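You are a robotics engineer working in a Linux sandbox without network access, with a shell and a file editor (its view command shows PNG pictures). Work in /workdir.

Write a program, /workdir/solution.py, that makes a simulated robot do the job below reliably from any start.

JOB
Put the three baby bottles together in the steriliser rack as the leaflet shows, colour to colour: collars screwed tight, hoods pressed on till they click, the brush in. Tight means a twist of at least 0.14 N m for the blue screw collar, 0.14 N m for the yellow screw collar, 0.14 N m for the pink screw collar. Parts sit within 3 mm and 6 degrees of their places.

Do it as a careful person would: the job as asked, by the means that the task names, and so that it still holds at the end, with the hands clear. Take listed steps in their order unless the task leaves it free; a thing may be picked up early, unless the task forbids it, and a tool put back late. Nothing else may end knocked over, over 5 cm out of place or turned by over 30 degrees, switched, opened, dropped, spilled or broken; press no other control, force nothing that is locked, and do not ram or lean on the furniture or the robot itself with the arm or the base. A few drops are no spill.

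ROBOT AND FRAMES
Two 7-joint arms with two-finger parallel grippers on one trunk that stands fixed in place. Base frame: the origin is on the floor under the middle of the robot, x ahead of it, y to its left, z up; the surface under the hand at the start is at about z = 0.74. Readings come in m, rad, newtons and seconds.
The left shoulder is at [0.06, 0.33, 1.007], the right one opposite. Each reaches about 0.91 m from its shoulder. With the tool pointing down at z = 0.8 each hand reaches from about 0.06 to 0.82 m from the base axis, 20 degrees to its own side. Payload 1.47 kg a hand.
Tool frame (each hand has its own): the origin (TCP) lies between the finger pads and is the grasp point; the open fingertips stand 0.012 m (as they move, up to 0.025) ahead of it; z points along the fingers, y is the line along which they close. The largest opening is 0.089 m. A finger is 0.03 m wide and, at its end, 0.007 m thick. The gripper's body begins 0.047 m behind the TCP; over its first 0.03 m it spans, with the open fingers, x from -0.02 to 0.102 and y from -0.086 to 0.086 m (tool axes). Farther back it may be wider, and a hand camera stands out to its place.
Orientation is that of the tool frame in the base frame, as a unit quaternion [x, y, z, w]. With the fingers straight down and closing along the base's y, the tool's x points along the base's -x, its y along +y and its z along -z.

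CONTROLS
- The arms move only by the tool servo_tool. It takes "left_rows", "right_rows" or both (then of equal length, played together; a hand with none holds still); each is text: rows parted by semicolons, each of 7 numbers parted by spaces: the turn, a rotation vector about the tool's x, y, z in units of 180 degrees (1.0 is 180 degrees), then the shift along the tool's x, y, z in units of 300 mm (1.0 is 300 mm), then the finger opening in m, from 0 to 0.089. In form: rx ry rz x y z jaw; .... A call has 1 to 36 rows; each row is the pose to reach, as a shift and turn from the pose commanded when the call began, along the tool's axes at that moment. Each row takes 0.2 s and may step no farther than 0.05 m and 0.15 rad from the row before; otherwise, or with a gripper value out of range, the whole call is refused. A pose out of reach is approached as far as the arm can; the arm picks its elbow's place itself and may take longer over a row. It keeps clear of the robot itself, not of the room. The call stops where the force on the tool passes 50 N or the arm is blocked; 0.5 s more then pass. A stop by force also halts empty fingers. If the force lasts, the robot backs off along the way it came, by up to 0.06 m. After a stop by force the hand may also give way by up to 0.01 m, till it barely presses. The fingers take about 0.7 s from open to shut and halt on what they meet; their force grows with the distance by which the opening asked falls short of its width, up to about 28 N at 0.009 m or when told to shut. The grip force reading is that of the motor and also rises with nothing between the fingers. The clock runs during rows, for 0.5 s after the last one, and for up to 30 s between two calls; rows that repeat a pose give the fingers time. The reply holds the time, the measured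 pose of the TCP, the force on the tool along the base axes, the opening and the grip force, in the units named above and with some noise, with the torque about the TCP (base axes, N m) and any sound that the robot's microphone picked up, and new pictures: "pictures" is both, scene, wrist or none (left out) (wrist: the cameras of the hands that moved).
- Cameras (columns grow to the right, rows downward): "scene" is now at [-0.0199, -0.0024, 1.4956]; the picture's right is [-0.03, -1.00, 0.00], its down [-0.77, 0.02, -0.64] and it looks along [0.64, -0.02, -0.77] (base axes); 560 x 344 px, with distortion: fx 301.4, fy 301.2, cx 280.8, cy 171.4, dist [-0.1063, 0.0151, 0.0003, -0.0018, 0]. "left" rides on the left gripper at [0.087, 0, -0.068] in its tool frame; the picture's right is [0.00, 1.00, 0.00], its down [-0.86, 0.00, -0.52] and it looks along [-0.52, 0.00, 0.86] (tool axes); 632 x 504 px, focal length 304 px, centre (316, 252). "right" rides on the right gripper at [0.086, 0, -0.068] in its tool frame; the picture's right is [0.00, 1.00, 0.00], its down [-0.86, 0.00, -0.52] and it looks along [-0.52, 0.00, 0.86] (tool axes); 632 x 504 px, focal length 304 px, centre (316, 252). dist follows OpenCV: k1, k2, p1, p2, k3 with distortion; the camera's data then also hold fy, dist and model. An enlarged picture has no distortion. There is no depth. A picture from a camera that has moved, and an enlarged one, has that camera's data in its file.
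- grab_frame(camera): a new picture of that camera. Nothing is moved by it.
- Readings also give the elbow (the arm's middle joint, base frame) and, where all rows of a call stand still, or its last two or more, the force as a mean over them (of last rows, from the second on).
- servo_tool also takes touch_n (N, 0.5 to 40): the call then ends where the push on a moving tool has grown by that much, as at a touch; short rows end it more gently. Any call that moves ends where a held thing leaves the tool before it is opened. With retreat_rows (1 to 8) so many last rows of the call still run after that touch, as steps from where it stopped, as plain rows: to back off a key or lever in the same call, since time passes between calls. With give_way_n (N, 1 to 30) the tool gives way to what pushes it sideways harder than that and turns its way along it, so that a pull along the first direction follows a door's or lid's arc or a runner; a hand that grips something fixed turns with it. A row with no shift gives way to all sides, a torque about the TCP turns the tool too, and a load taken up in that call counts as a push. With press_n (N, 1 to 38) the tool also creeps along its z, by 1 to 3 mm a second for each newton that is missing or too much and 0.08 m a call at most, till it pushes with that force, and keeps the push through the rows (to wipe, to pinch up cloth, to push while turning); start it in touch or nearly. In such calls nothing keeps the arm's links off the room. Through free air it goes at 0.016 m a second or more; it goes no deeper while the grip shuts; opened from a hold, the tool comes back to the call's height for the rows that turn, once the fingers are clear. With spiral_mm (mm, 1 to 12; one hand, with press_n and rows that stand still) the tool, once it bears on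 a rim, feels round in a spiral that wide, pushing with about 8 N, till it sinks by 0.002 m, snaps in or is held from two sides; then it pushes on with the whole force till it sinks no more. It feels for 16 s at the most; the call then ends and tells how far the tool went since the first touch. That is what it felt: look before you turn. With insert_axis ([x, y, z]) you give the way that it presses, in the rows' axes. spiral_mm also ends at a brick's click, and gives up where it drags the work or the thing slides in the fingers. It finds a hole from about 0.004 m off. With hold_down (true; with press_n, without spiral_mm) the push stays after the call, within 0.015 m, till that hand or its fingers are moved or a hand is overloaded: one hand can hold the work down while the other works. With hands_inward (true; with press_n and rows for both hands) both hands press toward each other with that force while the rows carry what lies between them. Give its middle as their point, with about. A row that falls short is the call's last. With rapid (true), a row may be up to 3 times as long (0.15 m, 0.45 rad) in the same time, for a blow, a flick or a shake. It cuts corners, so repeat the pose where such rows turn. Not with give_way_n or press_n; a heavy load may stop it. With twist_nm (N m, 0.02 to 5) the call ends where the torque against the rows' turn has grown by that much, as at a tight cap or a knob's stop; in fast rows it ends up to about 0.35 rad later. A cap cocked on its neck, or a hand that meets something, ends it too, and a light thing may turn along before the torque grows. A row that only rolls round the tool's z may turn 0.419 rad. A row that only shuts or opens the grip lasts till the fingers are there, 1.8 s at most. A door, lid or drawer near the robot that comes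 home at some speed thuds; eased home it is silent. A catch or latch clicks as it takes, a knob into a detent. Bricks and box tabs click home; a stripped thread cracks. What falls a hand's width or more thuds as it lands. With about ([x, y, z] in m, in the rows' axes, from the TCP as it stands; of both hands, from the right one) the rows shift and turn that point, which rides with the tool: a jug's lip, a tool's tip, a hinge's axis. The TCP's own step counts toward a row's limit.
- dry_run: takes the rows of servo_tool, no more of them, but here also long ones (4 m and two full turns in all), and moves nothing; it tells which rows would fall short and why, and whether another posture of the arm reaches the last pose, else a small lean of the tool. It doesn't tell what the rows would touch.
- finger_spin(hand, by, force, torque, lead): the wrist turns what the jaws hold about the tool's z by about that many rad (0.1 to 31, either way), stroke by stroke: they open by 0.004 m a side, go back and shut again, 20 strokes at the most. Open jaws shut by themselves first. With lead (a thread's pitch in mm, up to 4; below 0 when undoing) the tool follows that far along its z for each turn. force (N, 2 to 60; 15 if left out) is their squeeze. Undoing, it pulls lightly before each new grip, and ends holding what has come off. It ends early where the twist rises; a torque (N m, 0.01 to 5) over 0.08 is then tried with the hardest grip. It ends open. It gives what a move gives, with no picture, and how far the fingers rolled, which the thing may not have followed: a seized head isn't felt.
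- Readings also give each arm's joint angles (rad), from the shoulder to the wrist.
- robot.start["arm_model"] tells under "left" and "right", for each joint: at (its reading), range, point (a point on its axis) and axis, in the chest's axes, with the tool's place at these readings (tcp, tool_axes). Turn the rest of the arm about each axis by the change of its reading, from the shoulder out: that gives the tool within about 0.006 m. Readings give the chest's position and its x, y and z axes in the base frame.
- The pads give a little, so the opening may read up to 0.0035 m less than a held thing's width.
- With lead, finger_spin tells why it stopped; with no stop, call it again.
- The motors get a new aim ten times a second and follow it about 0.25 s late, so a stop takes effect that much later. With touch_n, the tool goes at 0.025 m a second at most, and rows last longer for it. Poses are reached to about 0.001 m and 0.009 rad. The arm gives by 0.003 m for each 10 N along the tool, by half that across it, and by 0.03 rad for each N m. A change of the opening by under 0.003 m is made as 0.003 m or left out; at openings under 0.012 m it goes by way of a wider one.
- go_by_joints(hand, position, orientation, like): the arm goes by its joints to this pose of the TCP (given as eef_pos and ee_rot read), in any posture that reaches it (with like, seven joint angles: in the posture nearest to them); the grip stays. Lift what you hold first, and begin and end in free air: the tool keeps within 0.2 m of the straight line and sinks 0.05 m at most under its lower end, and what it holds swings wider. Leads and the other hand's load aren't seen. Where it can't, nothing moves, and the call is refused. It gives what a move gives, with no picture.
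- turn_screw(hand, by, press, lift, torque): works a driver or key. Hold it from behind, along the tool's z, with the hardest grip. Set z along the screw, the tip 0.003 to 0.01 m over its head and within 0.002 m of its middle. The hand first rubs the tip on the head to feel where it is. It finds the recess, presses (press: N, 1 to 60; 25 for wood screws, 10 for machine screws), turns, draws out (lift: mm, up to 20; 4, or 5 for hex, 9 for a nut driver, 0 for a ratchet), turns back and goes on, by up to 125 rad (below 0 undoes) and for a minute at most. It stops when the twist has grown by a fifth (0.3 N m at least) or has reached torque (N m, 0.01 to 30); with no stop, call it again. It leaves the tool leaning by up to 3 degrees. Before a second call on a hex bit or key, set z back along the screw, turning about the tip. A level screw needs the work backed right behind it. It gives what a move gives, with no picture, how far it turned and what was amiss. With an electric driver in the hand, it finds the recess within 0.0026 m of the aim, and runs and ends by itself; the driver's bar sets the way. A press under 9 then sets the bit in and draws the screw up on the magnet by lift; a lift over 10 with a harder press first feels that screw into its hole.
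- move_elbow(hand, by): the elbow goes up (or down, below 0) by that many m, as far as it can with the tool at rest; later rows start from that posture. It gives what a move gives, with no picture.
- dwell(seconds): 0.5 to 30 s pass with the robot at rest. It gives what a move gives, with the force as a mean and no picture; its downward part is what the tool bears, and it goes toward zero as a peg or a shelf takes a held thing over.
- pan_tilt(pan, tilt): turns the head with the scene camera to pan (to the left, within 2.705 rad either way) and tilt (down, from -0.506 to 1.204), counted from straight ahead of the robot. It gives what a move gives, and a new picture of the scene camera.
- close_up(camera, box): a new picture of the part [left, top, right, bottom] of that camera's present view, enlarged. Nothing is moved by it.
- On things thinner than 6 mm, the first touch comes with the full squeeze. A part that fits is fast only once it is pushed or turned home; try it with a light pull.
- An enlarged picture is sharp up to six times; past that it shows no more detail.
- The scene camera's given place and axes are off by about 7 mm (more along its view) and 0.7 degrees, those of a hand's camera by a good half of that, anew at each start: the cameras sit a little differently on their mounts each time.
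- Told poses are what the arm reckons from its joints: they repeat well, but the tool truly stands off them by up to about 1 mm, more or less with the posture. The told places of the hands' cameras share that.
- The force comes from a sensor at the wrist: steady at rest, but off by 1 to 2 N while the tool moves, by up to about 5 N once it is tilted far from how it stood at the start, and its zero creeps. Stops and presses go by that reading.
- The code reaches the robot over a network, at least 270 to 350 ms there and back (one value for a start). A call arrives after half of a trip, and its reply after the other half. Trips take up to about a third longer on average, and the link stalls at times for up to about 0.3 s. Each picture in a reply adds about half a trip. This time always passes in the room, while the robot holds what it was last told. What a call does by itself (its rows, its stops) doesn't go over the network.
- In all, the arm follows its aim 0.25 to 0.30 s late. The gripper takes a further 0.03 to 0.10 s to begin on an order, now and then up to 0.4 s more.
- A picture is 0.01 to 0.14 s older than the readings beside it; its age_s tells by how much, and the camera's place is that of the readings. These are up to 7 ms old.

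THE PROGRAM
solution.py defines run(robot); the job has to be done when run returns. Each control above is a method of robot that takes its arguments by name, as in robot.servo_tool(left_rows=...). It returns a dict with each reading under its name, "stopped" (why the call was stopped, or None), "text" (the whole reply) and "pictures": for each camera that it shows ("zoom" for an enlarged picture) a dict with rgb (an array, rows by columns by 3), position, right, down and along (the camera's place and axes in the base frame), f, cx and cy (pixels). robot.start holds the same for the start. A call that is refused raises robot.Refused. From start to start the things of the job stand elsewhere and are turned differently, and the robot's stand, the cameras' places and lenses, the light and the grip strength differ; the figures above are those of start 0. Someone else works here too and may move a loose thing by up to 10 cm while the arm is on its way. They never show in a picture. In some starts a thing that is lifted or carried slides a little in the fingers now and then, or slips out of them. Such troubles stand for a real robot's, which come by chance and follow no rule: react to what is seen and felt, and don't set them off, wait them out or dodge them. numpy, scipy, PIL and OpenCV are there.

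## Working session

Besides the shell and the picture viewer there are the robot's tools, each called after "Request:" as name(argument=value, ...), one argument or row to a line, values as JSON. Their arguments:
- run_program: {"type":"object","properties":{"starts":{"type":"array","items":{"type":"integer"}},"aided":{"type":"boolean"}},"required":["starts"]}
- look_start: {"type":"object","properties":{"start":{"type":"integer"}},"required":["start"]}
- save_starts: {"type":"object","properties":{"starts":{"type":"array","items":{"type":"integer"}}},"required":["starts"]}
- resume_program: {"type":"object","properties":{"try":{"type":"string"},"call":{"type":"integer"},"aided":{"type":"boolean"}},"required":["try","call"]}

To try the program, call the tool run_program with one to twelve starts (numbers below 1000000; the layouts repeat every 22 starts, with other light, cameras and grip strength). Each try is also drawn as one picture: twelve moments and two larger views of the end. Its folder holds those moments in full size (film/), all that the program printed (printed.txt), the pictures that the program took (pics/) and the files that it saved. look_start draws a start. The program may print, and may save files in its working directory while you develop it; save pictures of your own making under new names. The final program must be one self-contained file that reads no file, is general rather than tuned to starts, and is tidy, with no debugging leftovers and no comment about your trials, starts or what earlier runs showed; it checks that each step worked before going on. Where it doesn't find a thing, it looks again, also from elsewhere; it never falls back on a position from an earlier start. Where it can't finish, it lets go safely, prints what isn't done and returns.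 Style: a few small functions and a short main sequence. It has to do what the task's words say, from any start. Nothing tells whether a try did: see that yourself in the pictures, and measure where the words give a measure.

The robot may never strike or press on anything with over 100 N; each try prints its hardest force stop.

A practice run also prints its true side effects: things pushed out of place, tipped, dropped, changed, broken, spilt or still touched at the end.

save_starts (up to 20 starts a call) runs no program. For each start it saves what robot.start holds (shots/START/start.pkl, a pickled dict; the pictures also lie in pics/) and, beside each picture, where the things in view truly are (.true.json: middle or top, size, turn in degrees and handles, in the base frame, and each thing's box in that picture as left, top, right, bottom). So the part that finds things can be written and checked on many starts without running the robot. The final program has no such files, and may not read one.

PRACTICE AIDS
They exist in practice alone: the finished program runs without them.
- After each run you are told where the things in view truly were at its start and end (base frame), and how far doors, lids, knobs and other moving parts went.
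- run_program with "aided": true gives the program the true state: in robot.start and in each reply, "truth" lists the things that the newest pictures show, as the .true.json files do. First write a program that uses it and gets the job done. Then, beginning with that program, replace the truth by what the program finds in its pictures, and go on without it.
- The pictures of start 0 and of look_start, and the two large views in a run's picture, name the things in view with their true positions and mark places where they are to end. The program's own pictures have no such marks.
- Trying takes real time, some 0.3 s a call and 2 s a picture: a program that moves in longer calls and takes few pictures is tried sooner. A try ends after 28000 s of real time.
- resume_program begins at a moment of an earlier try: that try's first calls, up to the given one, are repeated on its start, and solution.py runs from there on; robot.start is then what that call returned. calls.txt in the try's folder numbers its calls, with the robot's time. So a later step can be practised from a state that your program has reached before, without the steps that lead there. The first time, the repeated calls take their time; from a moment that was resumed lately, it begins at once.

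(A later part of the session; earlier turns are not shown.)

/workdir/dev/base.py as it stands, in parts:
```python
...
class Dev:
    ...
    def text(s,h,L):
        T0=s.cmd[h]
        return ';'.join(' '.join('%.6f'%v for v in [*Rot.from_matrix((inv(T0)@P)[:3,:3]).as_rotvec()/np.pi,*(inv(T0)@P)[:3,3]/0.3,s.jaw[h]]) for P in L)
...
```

View /tmp/slips.png

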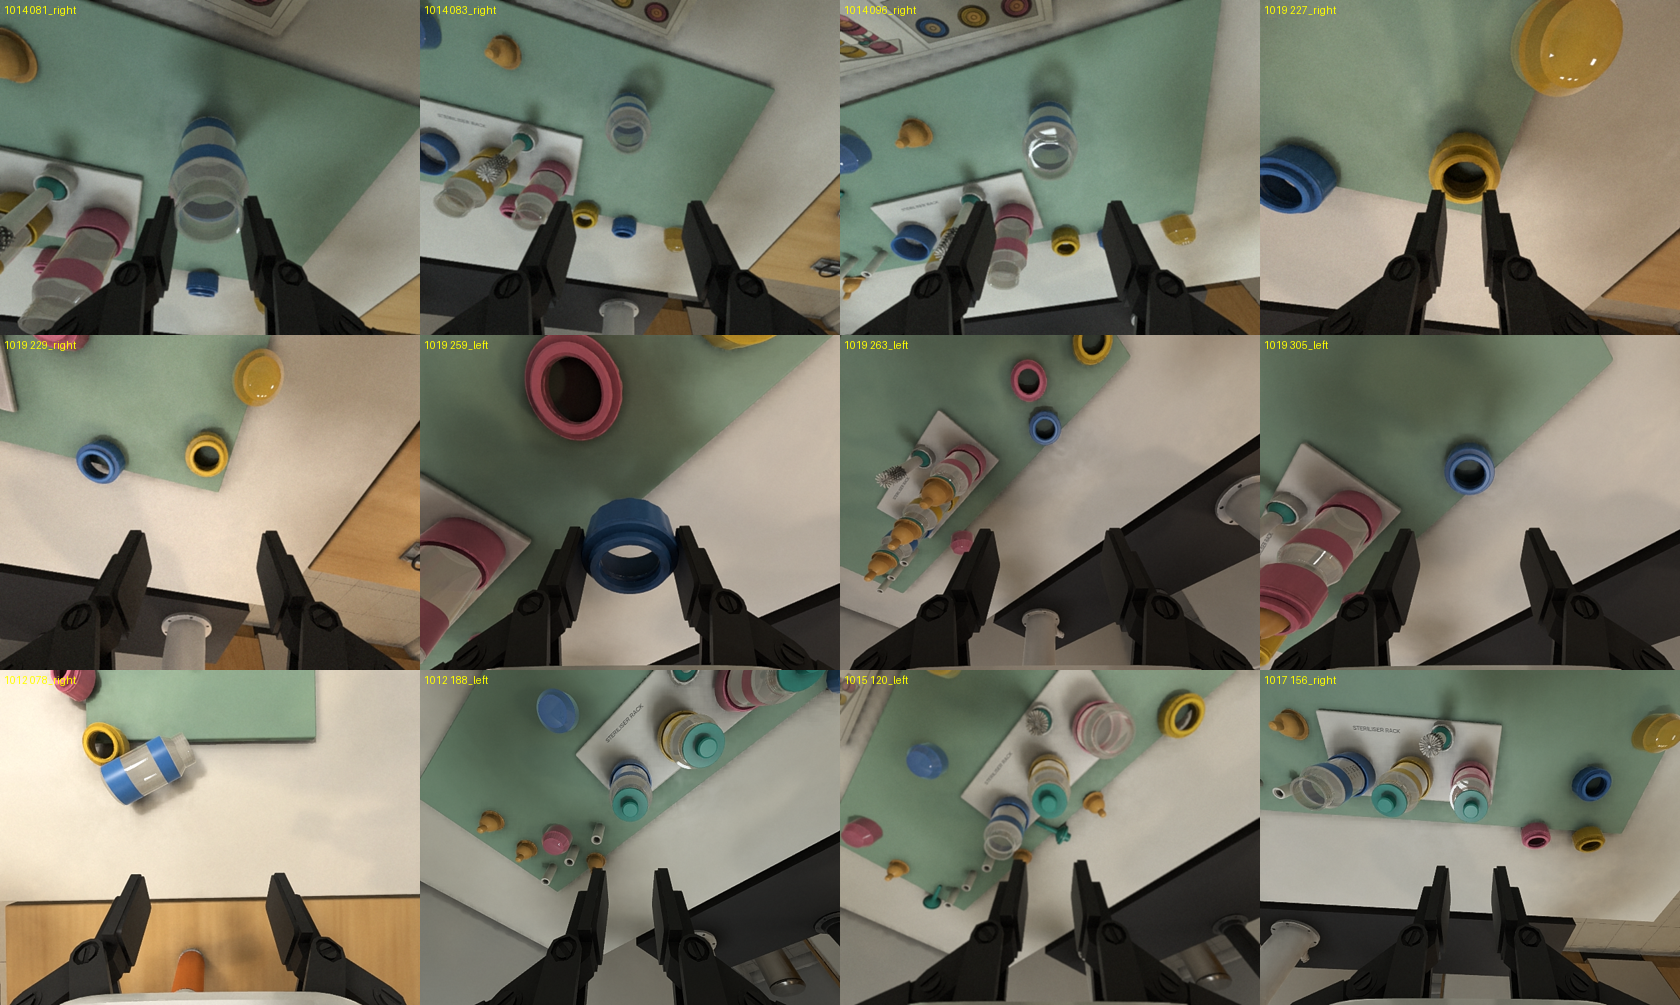

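Request:
run_program(
  starts=[1022,1023,1024,1025,1026,1027,1029,1030,1031,1032],
  aided=false,
)

```text
start 1022: the program ran to its end; ended at 1393 s after 468 calls; force stops 0; side effects: none; picture: runs/067_start1022/film.png
truly, at the start (base frame, m): blue baby bottle middle [0.694, -0.259, 0.808], turned 109.0 degrees; vent tube middle [0.454, 0.131, 0.76], turned 31.0 degrees; rubber teat middle [0.442, 0.414, 0.767], turned 177.0 degrees; yellow baby bottle middle [0.613, 0.26, 0.808], turned -117.0 degrees; vent tube middle [0.774, 0.392, 0.76], turned -128.0 degrees; rubber teat middle [0.677, 0.04, 0.773], turned 3.0 degrees; pink baby bottle middle [0.875, -0.226, 0.768], turned -88.0 degrees; vent tube middle [0.445, 0.223, 0.759], turned 104.0 degrees; rubber teat middle [0.733, 0.08, 0.773], turned 176.0 degrees; teat brush middle [0.735, -0.059, 0.808], turned 35.0 degrees; blue screw collar middle [0.502, -0.165, 0.766], turned 179.0 degrees; blue bottle hood middle [0.683, 0.446, 0.773], turned 128.0 degrees; yellow screw collar middle [0.619, -0.32, 0.766], turned 92.0 degrees; yellow bottle hood middle [0.481, -0.289, 0.773], turned 40.0 degrees; pink screw collar middle [0.596, -0.224, 0.766], turned -24.0 degrees; pink bottle hood middle [0.468, 0.259, 0.773], turned 18.0 degrees
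truly, at the end (base frame, m): blue baby bottle middle [0.545, 0.148, 0.816], turned 156.0 degrees; yellow baby bottle middle [0.545, 0.053, 0.816], turned -158.0 degrees; pink baby bottle middle [0.546, -0.042, 0.816], turned -81.0 degrees; teat brush middle [0.607, 0.006, 0.816], turned 60.0 degrees; blue screw collar middle [0.545, 0.148, 0.874], turned -148.0 degrees; blue bottle hood middle [0.545, 0.148, 0.904], turned 101.0 degrees; yellow screw collar middle [0.545, 0.053, 0.874], turned 125.0 degrees; yellow bottle hood middle [0.545, 0.053, 0.904], turned 86.0 degrees; pink screw collar middle [0.546, -0.042, 0.874], turned -10.0 degrees; pink bottle hood middle [0.546, -0.042, 0.904], turned 3.0 degrees
Looking again: the pink bottle had to be moved first.
All done.

start 1023: the program ran to its end; ended at 1303 s after 455 calls; force stops 0; side effects: none; picture: runs/067_start1023/film.png
truly, at the start (base frame, m): blue baby bottle middle [0.723, -0.037, 0.808], turned -90.0 degrees; vent tube middle [0.723, 0.533, 0.766], turned -88.0 degrees; rubber teat middle [0.585, 0.409, 0.773], turned -18.0 degrees; yellow baby bottle middle [0.729, 0.285, 0.808], turned -34.0 degrees; vent tube middle [0.471, 0.567, 0.777], turned 41.0 degrees; rubber teat middle [0.776, 0.403, 0.773], turned -104.0 degrees; pink baby bottle middle [0.744, -0.119, 0.808], turned -81.0 degrees; vent tube middle [0.447, 0.217, 0.777], turned 118.0 degrees; rubber teat middle [0.442, 0.378, 0.767], turned 26.0 degrees; teat brush middle [0.722, 0.047, 0.808], turned -6.0 degrees; blue screw collar middle [0.506, -0.056, 0.766], turned -152.0 degrees; blue bottle hood middle [0.684, 0.175, 0.773], turned -13.0 degrees; yellow screw collar middle [0.516,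 -0.223, 0.766], turned 46.0 degrees; yellow bottle hood middle [0.634, -0.243, 0.773], turned 42.0 degrees; pink screw collar middle [0.618, -0.035, 0.766], turned 84.0 degrees; pink bottle hood middle [0.698, 0.428, 0.773], turned -22.0 degrees
truly, at the end (base frame, m): blue baby bottle middle [0.545, 0.25, 0.816], turned -73.0 degrees; yellow baby bottle middle [0.545, 0.155, 0.816], turned -62.0 degrees; pink baby bottle middle [0.545, 0.06, 0.816], turned -91.0 degrees; teat brush middle [0.607, 0.108, 0.816], turned 9.0 degrees; blue screw collar middle [0.545, 0.25, 0.874], turned -122.0 degrees; blue bottle hood middle [0.545, 0.25, 0.904], turned -2.0 degrees; yellow screw collar middle [0.545, 0.155, 0.874], turned 81.0 degrees; yellow bottle hood middle [0.545, 0.155, 0.904], turned 106.0 degrees; pink screw collar middle [0.545, 0.06, 0.874], turned 75.0 degrees; pink bottle hood middle [0.545, 0.06, 0.904], turned -58.0 degrees
Looking again: the vent is not where it was.
All done.

start 1024: the program ran to its end; ended at 1265 s after 444 calls; force stops 0; side effects: none; picture: runs/067_start1024/film.png
truly, at the start (base frame, m): blue baby bottle middle [0.658, -0.278, 0.808], turned -125.0 degrees; vent tube middle [0.462, 0.312, 0.766], turned 172.0 degrees; rubber teat middle [0.606, 0.263, 0.773], turned -84.0 degrees; yellow baby bottle middle [0.704, -0.017, 0.808], turned 179.0 degrees; vent tube middle [0.471, 0.155, 0.766], turned -6.0 degrees; rubber teat middle [0.753, 0.052, 0.773], turned 13.0 degrees; pink baby bottle middle [0.736, -0.431, 0.808], turned -49.0 degrees; vent tube middle [0.749, 0.314, 0.766], turned -162.0 degrees; rubber teat middle [0.6, 0.396, 0.752], turned 177.0 degrees; teat brush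 middle [0.675, -0.204, 0.808], turned 165.0 degrees; blue screw collar middle [0.622, -0.391, 0.766], turned -101.0 degrees; blue bottle hood middle [0.586, 0.166, 0.773], turned -85.0 degrees; yellow screw collar middle [0.444, -0.228, 0.762], turned 168.0 degrees; yellow bottle hood middle [0.466, -0.441, 0.77], turned -106.0 degrees; pink screw collar middle [0.45, -0.311, 0.764], turned 142.0 degrees; pink bottle hood middle [0.739, 0.187, 0.773], turned -151.0 degrees
truly, at the end (base frame, m): blue baby bottle middle [0.545, 0.05, 0.816], turned -91.0 degrees; yellow baby bottle middle [0.545, -0.046, 0.816], turned 157.0 degrees; pink baby bottle middle [0.544, -0.14, 0.816], turned -18.0 degrees; vent tube middle [0.545, -0.047, 0.851], turned 103.0 degrees; teat brush middle [0.606, -0.093, 0.816], turned 180.0 degrees; blue screw collar middle [0.545, 0.05, 0.874], turned -69.0 degrees; blue bottle hood middle [0.545, 0.05, 0.904], turned -92.0 degrees; yellow screw collar middle [0.545, -0.046, 0.874], turned -83.0 degrees; yellow bottle hood middle [0.545, -0.046, 0.904], turned -38.0 degrees; pink screw collar middle [0.544, -0.14, 0.874], turned -136.0 degrees; pink bottle hood middle [0.544, -0.14, 0.904], turned -173.0 degrees
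All done.

start 1025: the program ran to its end; ended at 1610 s after 536 calls; force stops 0; side effects: none; picture: runs/067_start1025/film.png
truly, at the start (base frame, m): blue baby bottle middle [0.681, -0.145, 0.808], turned -167.0 degrees; vent tube middle [0.727, 0.208, 0.766], turned 25.0 degrees; rubber teat middle [0.791, 0.376, 0.768], turned -178.0 degrees; yellow baby bottle middle [0.705, 0.129, 0.808], turned -87.0 degrees; vent tube middle [0.633, 0.176, 0.766], turned 92.0 degrees; rubber teat middle [0.577, 0.233, 0.773], turned -161.0 degrees; pink baby bottle middle [0.861, -0.3, 0.768], turned -90.0 degrees; vent tube middle [0.504, 0.237, 0.766], turned 90.0 degrees; rubber teat middle [0.675, 0.36, 0.773], turned 134.0 degrees; teat brush middle [0.756, -0.203, 0.808], turned -5.0 degrees; blue screw collar middle [0.446, -0.09, 0.763], turned 59.0 degrees; blue bottle hood middle [0.442, -0.001, 0.769], turned 154.0 degrees; yellow screw collar middle [0.579, -0.212, 0.766], turned 154.0 degrees; yellow bottle hood middle [0.488, -0.251, 0.773], turned -149.0 degrees; pink screw collar middle [0.674, 0.06, 0.766], turned -89.0 degrees; pink bottle hood middle [0.542, 0.374, 0.773], turned -62.0 degrees
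truly, at the end (base frame, m): blue baby bottle middle [0.545, 0.1, 0.816], turned -151.0 degrees; vent tube middle [0.543, 0.005, 0.851], turned 117.0 degrees; yellow baby bottle middle [0.544, 0.005, 0.816], turned -114.0 degrees; pink baby bottle middle [0.543, -0.09, 0.816], turned 1.0 degrees; teat brush middle [0.605, -0.043, 0.816], turned 5.0 degrees; blue screw collar middle [0.545, 0.1, 0.874], turned 76.0 degrees; blue bottle hood middle [0.545, 0.1, 0.904], turned -78.0 degrees; yellow screw collar middle [0.544, 0.005, 0.874], turned -170.0 degrees; yellow bottle hood middle [0.544, 0.005, 0.904], turned -115.0 degrees; pink screw collar middle [0.543, -0.09, 0.874], turned -150.0 degrees; pink bottle hood middle [0.543, -0.09, 0.904], turned -102.0 degrees
Looking again: the pink bottle had to be moved first.
Looking again: the teat had to be moved first.
Looking again: stopped in row 1 (left hand): the held thing left the tool; the commanded pose is now the measured one.
Looking again: the blue hood had to be moved first.
All done.

start 1026: the program ran to its end; ended at 1354 s after 462 calls; force stops 0; side effects: none; picture: runs/067_start1026/film.png
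truly, at the start (base frame, m): blue baby bottle middle [0.721, -0.022, 0.808], turned -168.0 degrees; vent tube middle [0.608, 0.419, 0.766], turned 98.0 degrees; rubber teat middle [0.794, 0.489, 0.767], turned -91.0 degrees; yellow baby bottle middle [0.684, 0.519, 0.808], turned 34.0 degrees; vent tube middle [0.562, 0.567, 0.777], turned 59.0 degrees; rubber teat middle [0.439, 0.22, 0.767], turned 156.0 degrees; pink baby bottle middle [0.746, -0.226, 0.808], turned 136.0 degrees; vent tube middle [0.453, 0.306, 0.777], turned 79.0 degrees; rubber teat middle [0.748, 0.207, 0.773], turned -175.0 degrees; teat brush middle [0.74, -0.116, 0.808], turned -40.0 degrees; blue screw collar middle [0.446, -0.044, 0.763], turned 43.0 degrees; blue bottle hood middle [0.478, 0.42, 0.773], turned -7.0 degrees; yellow screw collar middle [0.577, -0.198, 0.766], turned -35.0 degrees; yellow bottle hood middle [0.623, -0.122, 0.773], turned 90.0 degrees; pink screw collar middle [0.581, -0.041, 0.766], turned 30.0 degrees; pink bottle hood middle [0.72, 0.403, 0.773], turned -101.0 degrees
truly, at the end (base frame, m): blue baby bottle middle [0.542, 0.248, 0.816], turned -152.0 degrees; yellow baby bottle middle [0.543, 0.153, 0.816], turned -8.0 degrees; pink baby bottle middle [0.543, 0.058, 0.816], turned 157.0 degrees; teat brush middle [0.604, 0.106, 0.816], turned -7.0 degrees; blue screw collar middle [0.542, 0.248, 0.874], turned 67.0 degrees; blue bottle hood middle [0.542, 0.248, 0.904], turned -22.0 degrees; yellow screw collar middle [0.543, 0.153, 0.874], turned -8.0 degrees; yellow bottle hood middle [0.543, 0.153, 0.904], turned 123.0 degrees; pink screw collar middle [0.543, 0.058, 0.874], turned 31.0 degrees; pink bottle hood middle [0.543, 0.058, 0.904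], turned -123.0 degrees
Looking again: the teat had to be moved first.
All done.

start 1027: the program ran to its end; ended at 1333 s after 463 calls; force stops 0; side effects: none; picture: runs/067_start1027/film.png
truly, at the start (base frame, m): blue baby bottle middle [0.7, -0.232, 0.808], turned -78.0 degrees; vent tube middle [0.601, 0.55, 0.76], turned -51.0 degrees; rubber teat middle [0.772, 0.506, 0.773], turned 94.0 degrees; yellow baby bottle middle [0.647, 0.434, 0.808], turned 92.0 degrees; vent tube middle [0.719, 0.166, 0.766], turned 135.0 degrees; rubber teat middle [0.504, 0.572, 0.767], turned -145.0 degrees; pink baby bottle middle [0.731, -0.074, 0.808], turned -118.0 degrees; vent tube middle [0.629, 0.336, 0.766], turned 175.0 degrees; rubber teat middle [0.672, 0.538, 0.773], turned -166.0 degrees; teat brush middle [0.678, 0.019, 0.808], turned 172.0 degrees; blue screw collar middle [0.546, -0.176, 0.766], turned -175.0 degrees; blue bottle hood middle [0.446, 0.18, 0.77], turned -107.0 degrees; yellow screw collar middle [0.542, -0.263, 0.762], turned 108.0 degrees; yellow bottle hood middle [0.443, -0.152, 0.769], turned 131.0 degrees; pink screw collar middle [0.447, -0.058, 0.763], turned -101.0 degrees; pink bottle hood middle [0.563, 0.428, 0.773], turned 77.0 degrees
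truly, at the end (base frame, m): blue baby bottle middle [0.544, 0.248, 0.816], turned -33.0 degrees; yellow baby bottle middle [0.544, 0.153, 0.816], turned 46.0 degrees; pink baby bottle middle [0.543, 0.058, 0.816], turned -104.0 degrees; teat brush middle [0.606, 0.106, 0.816], turned -173.0 degrees; blue screw collar middle [0.544, 0.248, 0.874], turned -145.0 degrees; blue bottle hood middle [0.544, 0.248, 0.904], turned -63.0 degrees; yellow screw collar middle [0.544, 0.153, 0.874], turned -153.0 degrees; yellow bottle hood middle [0.544, 0.153, 0.904], turned -96.0 degrees; pink screw collar middle [0.543, 0.058, 0.874], turned -97.0 degrees; pink bottle hood middle [0.543, 0.058, 0.904], turned 42.0 degrees
Looking again: the blue hood had to be moved first.
All done.

start 1029: the program ran to its end; ended at 1280 s after 451 calls; force stops 0; side effects: none; picture: runs/067_start1029/film.png
truly, at the start (base frame, m): blue baby bottle middle [0.769, -0.265, 0.808], turned -142.0 degrees; vent tube middle [0.482, 0.514, 0.777], turned -157.0 degrees; rubber teat middle [0.731, 0.494, 0.773], turned 48.0 degrees; yellow baby bottle middle [0.723, 0.293, 0.808], turned -90.0 degrees; vent tube middle [0.606, 0.495, 0.761], turned -6.0 degrees; rubber teat middle [0.549, 0.279, 0.773], turned -54.0 degrees; pink baby bottle middle [0.757, -0.159, 0.808], turned 1.0 degrees; vent tube middle [0.667, 0.283, 0.766], turned -106.0 degrees; rubber teat middle [0.441, 0.303, 0.767], turned 136.0 degrees; teat brush middle [0.687, 0.015, 0.808], turned -85.0 degrees; blue screw collar middle [0.623, -0.187, 0.766], turned 38.0 degrees; blue bottle hood middle [0.613, 0.33, 0.773], turned -144.0 degrees; yellow screw collar middle [0.483, -0.307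, 0.764], turned 7.0 degrees; yellow bottle hood middle [0.563, -0.089, 0.773], turned -140.0 degrees; pink screw collar middle [0.446, -0.025, 0.763], turned -111.0 degrees; pink bottle hood middle [0.675, 0.375, 0.773], turned 104.0 degrees
truly, at the end (base frame, m): blue baby bottle middle [0.543, 0.197, 0.816], turned -100.0 degrees; yellow baby bottle middle [0.543, 0.102, 0.816], turned -120.0 degrees; pink baby bottle middle [0.543, 0.007, 0.816], turned 23.0 degrees; teat brush middle [0.605, 0.054, 0.816], turned -72.0 degrees; blue screw collar middle [0.543, 0.197, 0.874], turned 64.0 degrees; blue bottle hood middle [0.543, 0.197, 0.904], turned -153.0 degrees; yellow screw collar middle [0.543, 0.102, 0.874], turned 141.0 degrees; yellow bottle hood middle [0.543, 0.102, 0.904], turned -110.0 degrees; pink screw collar middle [0.543, 0.007, 0.874], turned -43.0 degrees; pink bottle hood middle [0.543, 0.007, 0.904], turned 77.0 degrees
Looking again: the vent is not where it was.
All done.

start 1030: the program ran to its end; ended at 1323 s after 456 calls; force stops 0; side effects: none; picture: runs/067_start1030/film.png
truly, at the start (base frame, m): blue baby bottle middle [0.806, -0.121, 0.796], turned 121.0 degrees; vent tube middle [0.652, 0.396, 0.766], turned -90.0 degrees; rubber teat middle [0.705, 0.545, 0.773], turned 156.0 degrees; yellow baby bottle middle [0.361, 0.284, 0.768], turned 84.0 degrees; vent tube middle [0.637, 0.326, 0.766], turned -94.0 degrees; rubber teat middle [0.74, 0.353, 0.773], turned -119.0 degrees; pink baby bottle middle [0.683, -0.217, 0.808], turned -74.0 degrees; vent tube middle [0.517, 0.568, 0.76], turned -7.0 degrees; rubber teat middle [0.461, 0.118, 0.773], turned 106.0 degrees; teat brush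 middle [0.732, -0.039, 0.808], turned -118.0 degrees; blue screw collar middle [0.492, -0.091, 0.766], turned -167.0 degrees; blue bottle hood middle [0.644, 0.477, 0.773], turned 168.0 degrees; yellow screw collar middle [0.626, -0.123, 0.766], turned 65.0 degrees; yellow bottle hood middle [0.608, -0.233, 0.773], turned 5.0 degrees; pink screw collar middle [0.718, 0.168, 0.766], turned 142.0 degrees; pink bottle hood middle [0.559, 0.356, 0.773], turned -51.0 degrees
truly, at the end (base frame, m): blue baby bottle middle [0.546, 0.247, 0.816], turned 155.0 degrees; yellow baby bottle middle [0.546, 0.153, 0.816], turned -91.0 degrees; pink baby bottle middle [0.546, 0.057, 0.816], turned -60.0 degrees; teat brush middle [0.607, 0.106, 0.816], turned -101.0 degrees; blue screw collar middle [0.546, 0.247, 0.874], turned -129.0 degrees; blue bottle hood middle [0.546, 0.247, 0.904], turned 153.0 degrees; yellow screw collar middle [0.546, 0.153, 0.874], turned 94.0 degrees; yellow bottle hood middle [0.546, 0.153, 0.904], turned 19.0 degrees; pink screw collar middle [0.546, 0.057, 0.874], turned 127.0 degrees; pink bottle hood middle [0.546, 0.057, 0.904], turned -87.0 degrees
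All done.

start 1031: the program ran to its end; ended at 1302 s after 467 calls; force stops 0; side effects: none; picture: runs/067_start1031/film.png
truly, at the start (base frame, m): blue baby bottle middle [0.814, -0.209, 0.796], turned 87.0 degrees; vent tube middle [0.655, 0.382, 0.766], turned 161.0 degrees; rubber teat middle [0.713, 0.234, 0.773], turned 15.0 degrees; yellow baby bottle middle [0.685, 0.07, 0.808], turned -161.0 degrees; vent tube middle [0.753, 0.501, 0.754], turned 162.0 degrees; rubber teat middle [0.482, 0.467, 0.768], turned -64.0 degrees; pink baby bottle middle [0.729, -0.107, 0.808], turned -74.0 degrees; vent tube middle [0.47, 0.377, 0.762], turned -86.0 degrees; rubber teat middle [0.545, 0.336, 0.773], turned 127.0 degrees; teat brush middle [0.681, -0.032, 0.808], turned -128.0 degrees; blue screw collar middle [0.535, -0.14, 0.766], turned 62.0 degrees; blue bottle hood middle [0.378, 0.303, 0.761], turned 20.0 degrees; yellow screw collar middle [0.598, -0.306, 0.766], turned 177.0 degrees; yellow bottle hood middle [0.614, -0.194, 0.773], turned 178.0 degrees; pink screw collar middle [0.444, -0.015, 0.762], turned 136.0 degrees; pink bottle hood middle [0.729, 0.351, 0.773], turned 176.0 degrees
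truly, at the end (base frame, m): blue baby bottle middle [0.545, 0.148, 0.816], turned 118.0 degrees; yellow baby bottle middle [0.545, 0.053, 0.816], turned -178.0 degrees; pink baby bottle middle [0.545, -0.042, 0.816], turned -67.0 degrees; teat brush middle [0.607, 0.006, 0.816], turned -117.0 degrees; blue screw collar middle [0.545, 0.148, 0.874], turned 102.0 degrees; blue bottle hood middle [0.545, 0.148, 0.904], turned -45.0 degrees; yellow screw collar middle [0.545, 0.053, 0.874], turned -147.0 degrees; yellow bottle hood middle [0.545, 0.053, 0.904], turned -153.0 degrees; pink screw collar middle [0.545, -0.042, 0.874], turned 140.0 degrees; pink bottle hood middle [0.545, -0.042, 0.904], turned 148.0 degrees
Looking again: the blue hood had to be moved first.
All done.

start 1032: the program ran to its end; ended at 1327 s after 463 calls; force stops 0; side effects: none; picture: runs/067_start1032/film.png
truly, at the start (base frame, m): blue baby bottle middle [0.694, -0.04, 0.808], turned 155.0 degrees; vent tube middle [0.714, 0.415, 0.766], turned -167.0 degrees; yellow baby bottle middle [0.69, 0.274, 0.808], turned -8.0 degrees; vent tube middle [0.639, 0.406, 0.766], turned -104.0 degrees; rubber teat middle [0.47, 0.23, 0.773], turned 158.0 degrees; pink baby bottle middle [0.647, -0.163, 0.808], turned -111.0 degrees; vent tube middle [0.425, -0.022, 0.754], turned -114.0 degrees; rubber teat middle [0.524, 0.467, 0.768], turned 163.0 degrees; teat brush middle [0.771, -0.322, 0.808], turned -13.0 degrees; blue screw collar middle [0.501, -0.238, 0.766], turned -74.0 degrees; blue bottle hood middle [0.69, 0.181, 0.773], turned 166.0 degrees; yellow screw collar middle [0.547, -0.36, 0.763], turned -170.0 degrees; yellow bottle hood middle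 [0.689, 0.043, 0.773], turned -166.0 degrees; pink screw collar middle [0.493, -0.135, 0.766], turned -33.0 degrees; pink bottle hood middle [0.545, 0.238, 0.773], turned 143.0 degrees; steriliser rack middle [0.565, 0.053, 0.77], turned -90.0 degrees
truly, at the end (base frame, m): blue baby bottle middle [0.544, 0.148, 0.816], turned 171.0 degrees; yellow baby bottle middle [0.544, 0.053, 0.816], turned -43.0 degrees; pink baby bottle middle [0.544, -0.042, 0.816], turned -96.0 degrees; teat brush middle [0.606, 0.006, 0.816], turned 27.0 degrees; blue screw collar middle [0.544, 0.148, 0.874], turned -47.0 degrees; blue bottle hood middle [0.544, 0.148, 0.904], turned 167.0 degrees; yellow screw collar middle [0.544, 0.053, 0.874], turned -81.0 degrees; yellow bottle hood middle [0.544, 0.053, 0.904], turned -169.0 degrees; pink screw collar middle [0.544, -0.042, 0.874], turned -23.0 degrees; pink bottle hood middle [0.544, -0.042, 0.904], turned 160.0 degrees
Looking again: the teat had to be moved first.
All done.
```

```bash
cd /workdir; python3 - <<'E'
import os,json
from PIL import Image, ImageDraw
S=[*range(1022,1028),*range(1029,1033)]
W,H=420,335
items=[]
for s in S:
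    d=f'runs/067_start{s}/pics'
    items.append((s,sorted(f for f in os.listdir(d) if f.endswith('left.png'))[-1][:-4]))
d='runs/067_start1025/pics'
L={int(f[:3]) for f in os.listdir(d) if f.endswith('left.png')}; R={int(f[:3]) for f in os.listdir(d) if f.endswith('right.png')}
seq=sorted(L|R); B=[n in L and n in R for n in seq]
k=[i for i in range(len(seq)-1) if not B[i] and B[i+1]][2]
items+=[(1025,f"{n:03d}_{'left' if n in L else 'right'}") for n in seq[k-3:k+1]]
k2=next(i for i in range(k+1,len(seq)) if not B[i]); items+=[(1025,f"{n:03d}_{'left' if n in L else 'right'}") for n in seq[k2:k2+2]]
im=Image.new('RGB',(W*4,H*((len(items)+3)//4)))
for i,(s,n) in enumerate(items):
    a=Image.open(f'runs/067_start{s}/pics/{n}.png').convert('RGB').resize((W,H)); ImageDraw.Draw(a).text((4,4),f'{s} {n}',fill=(255,255,0)); im.paste(a,((i%4)*W,(i//4)*H))
im.save('/tmp/ends2.png')
E
cmp solution.py runs/067_start1032/solution.py && cmp solution.py runs/066_start1011/solution.py && echo same; grep -n "open(\|pickle\|truth\|TODO\|development" solution.py
```

```text
same
```

View /tmp/ends2.png

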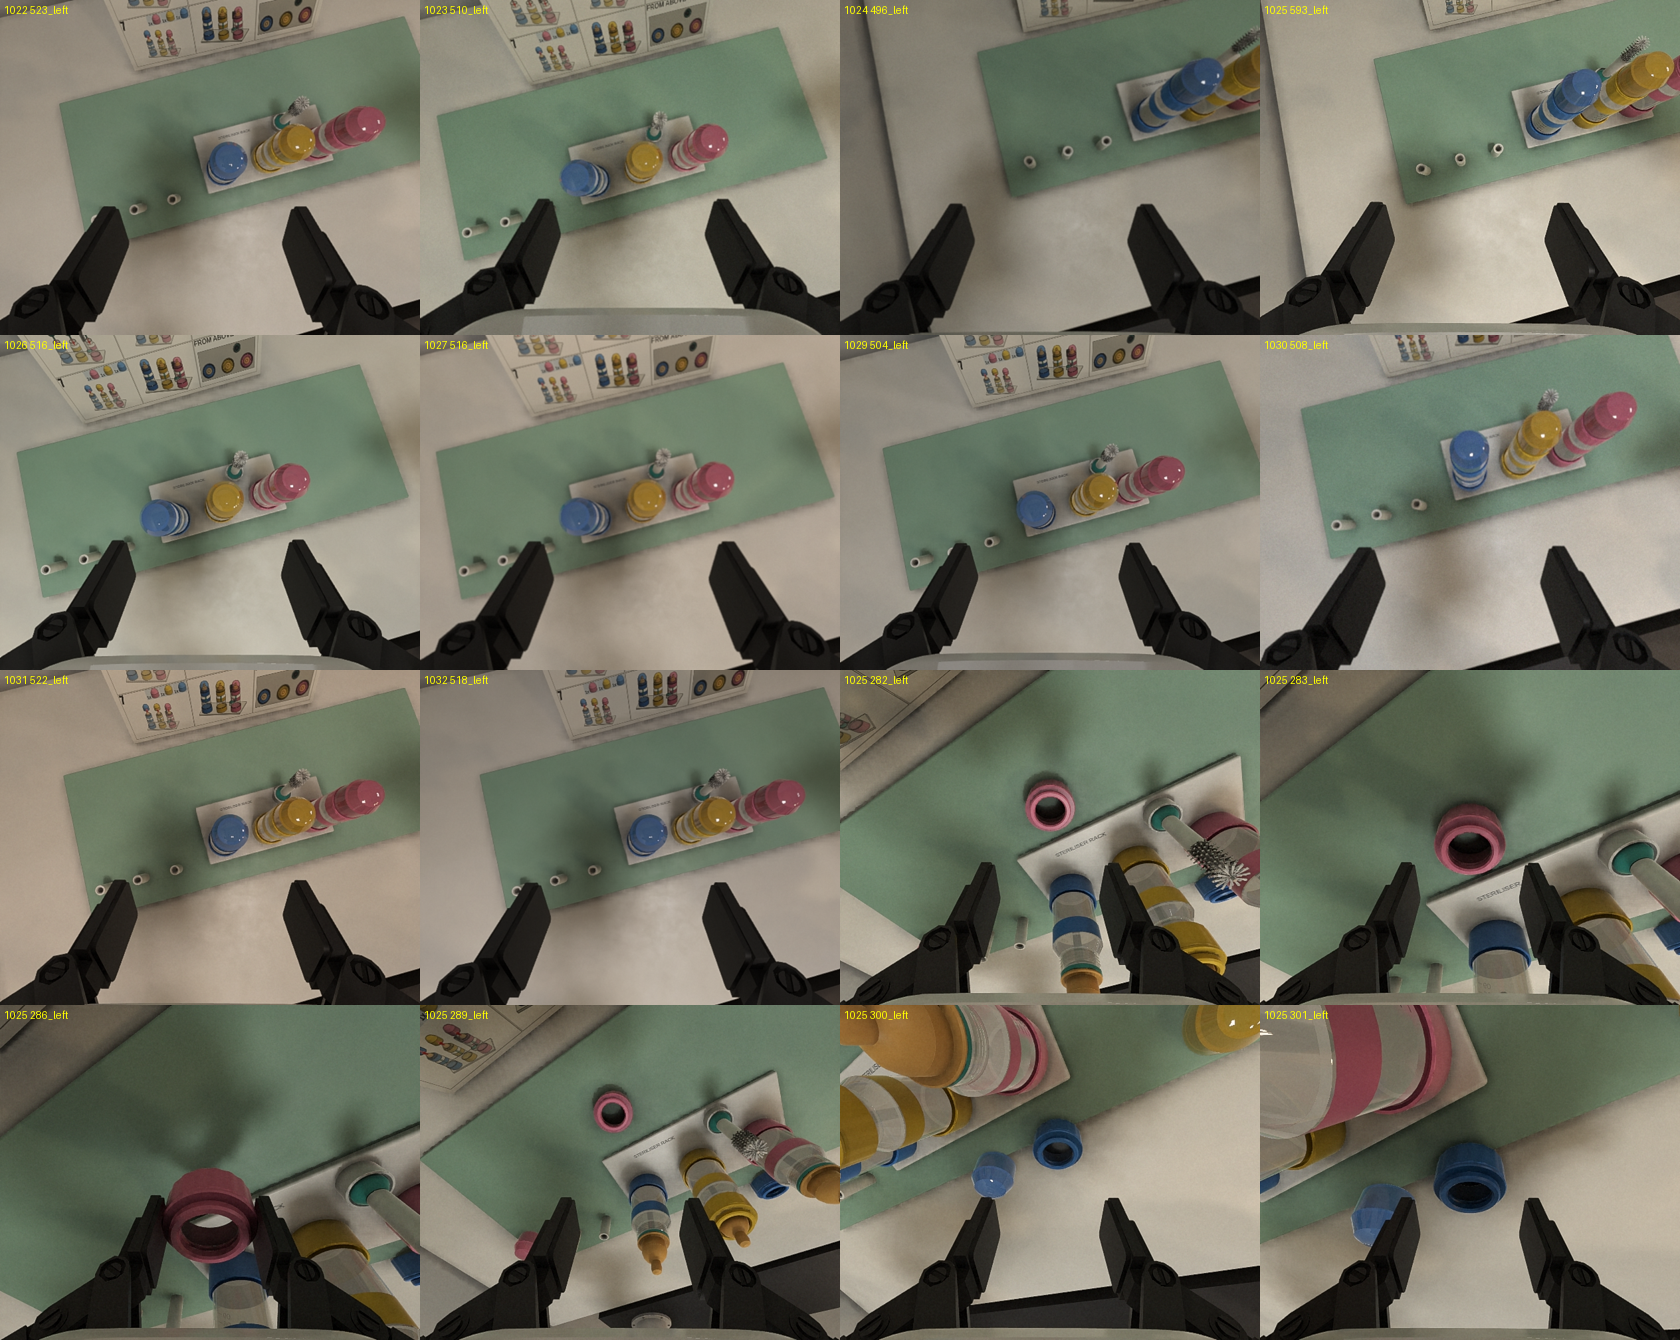

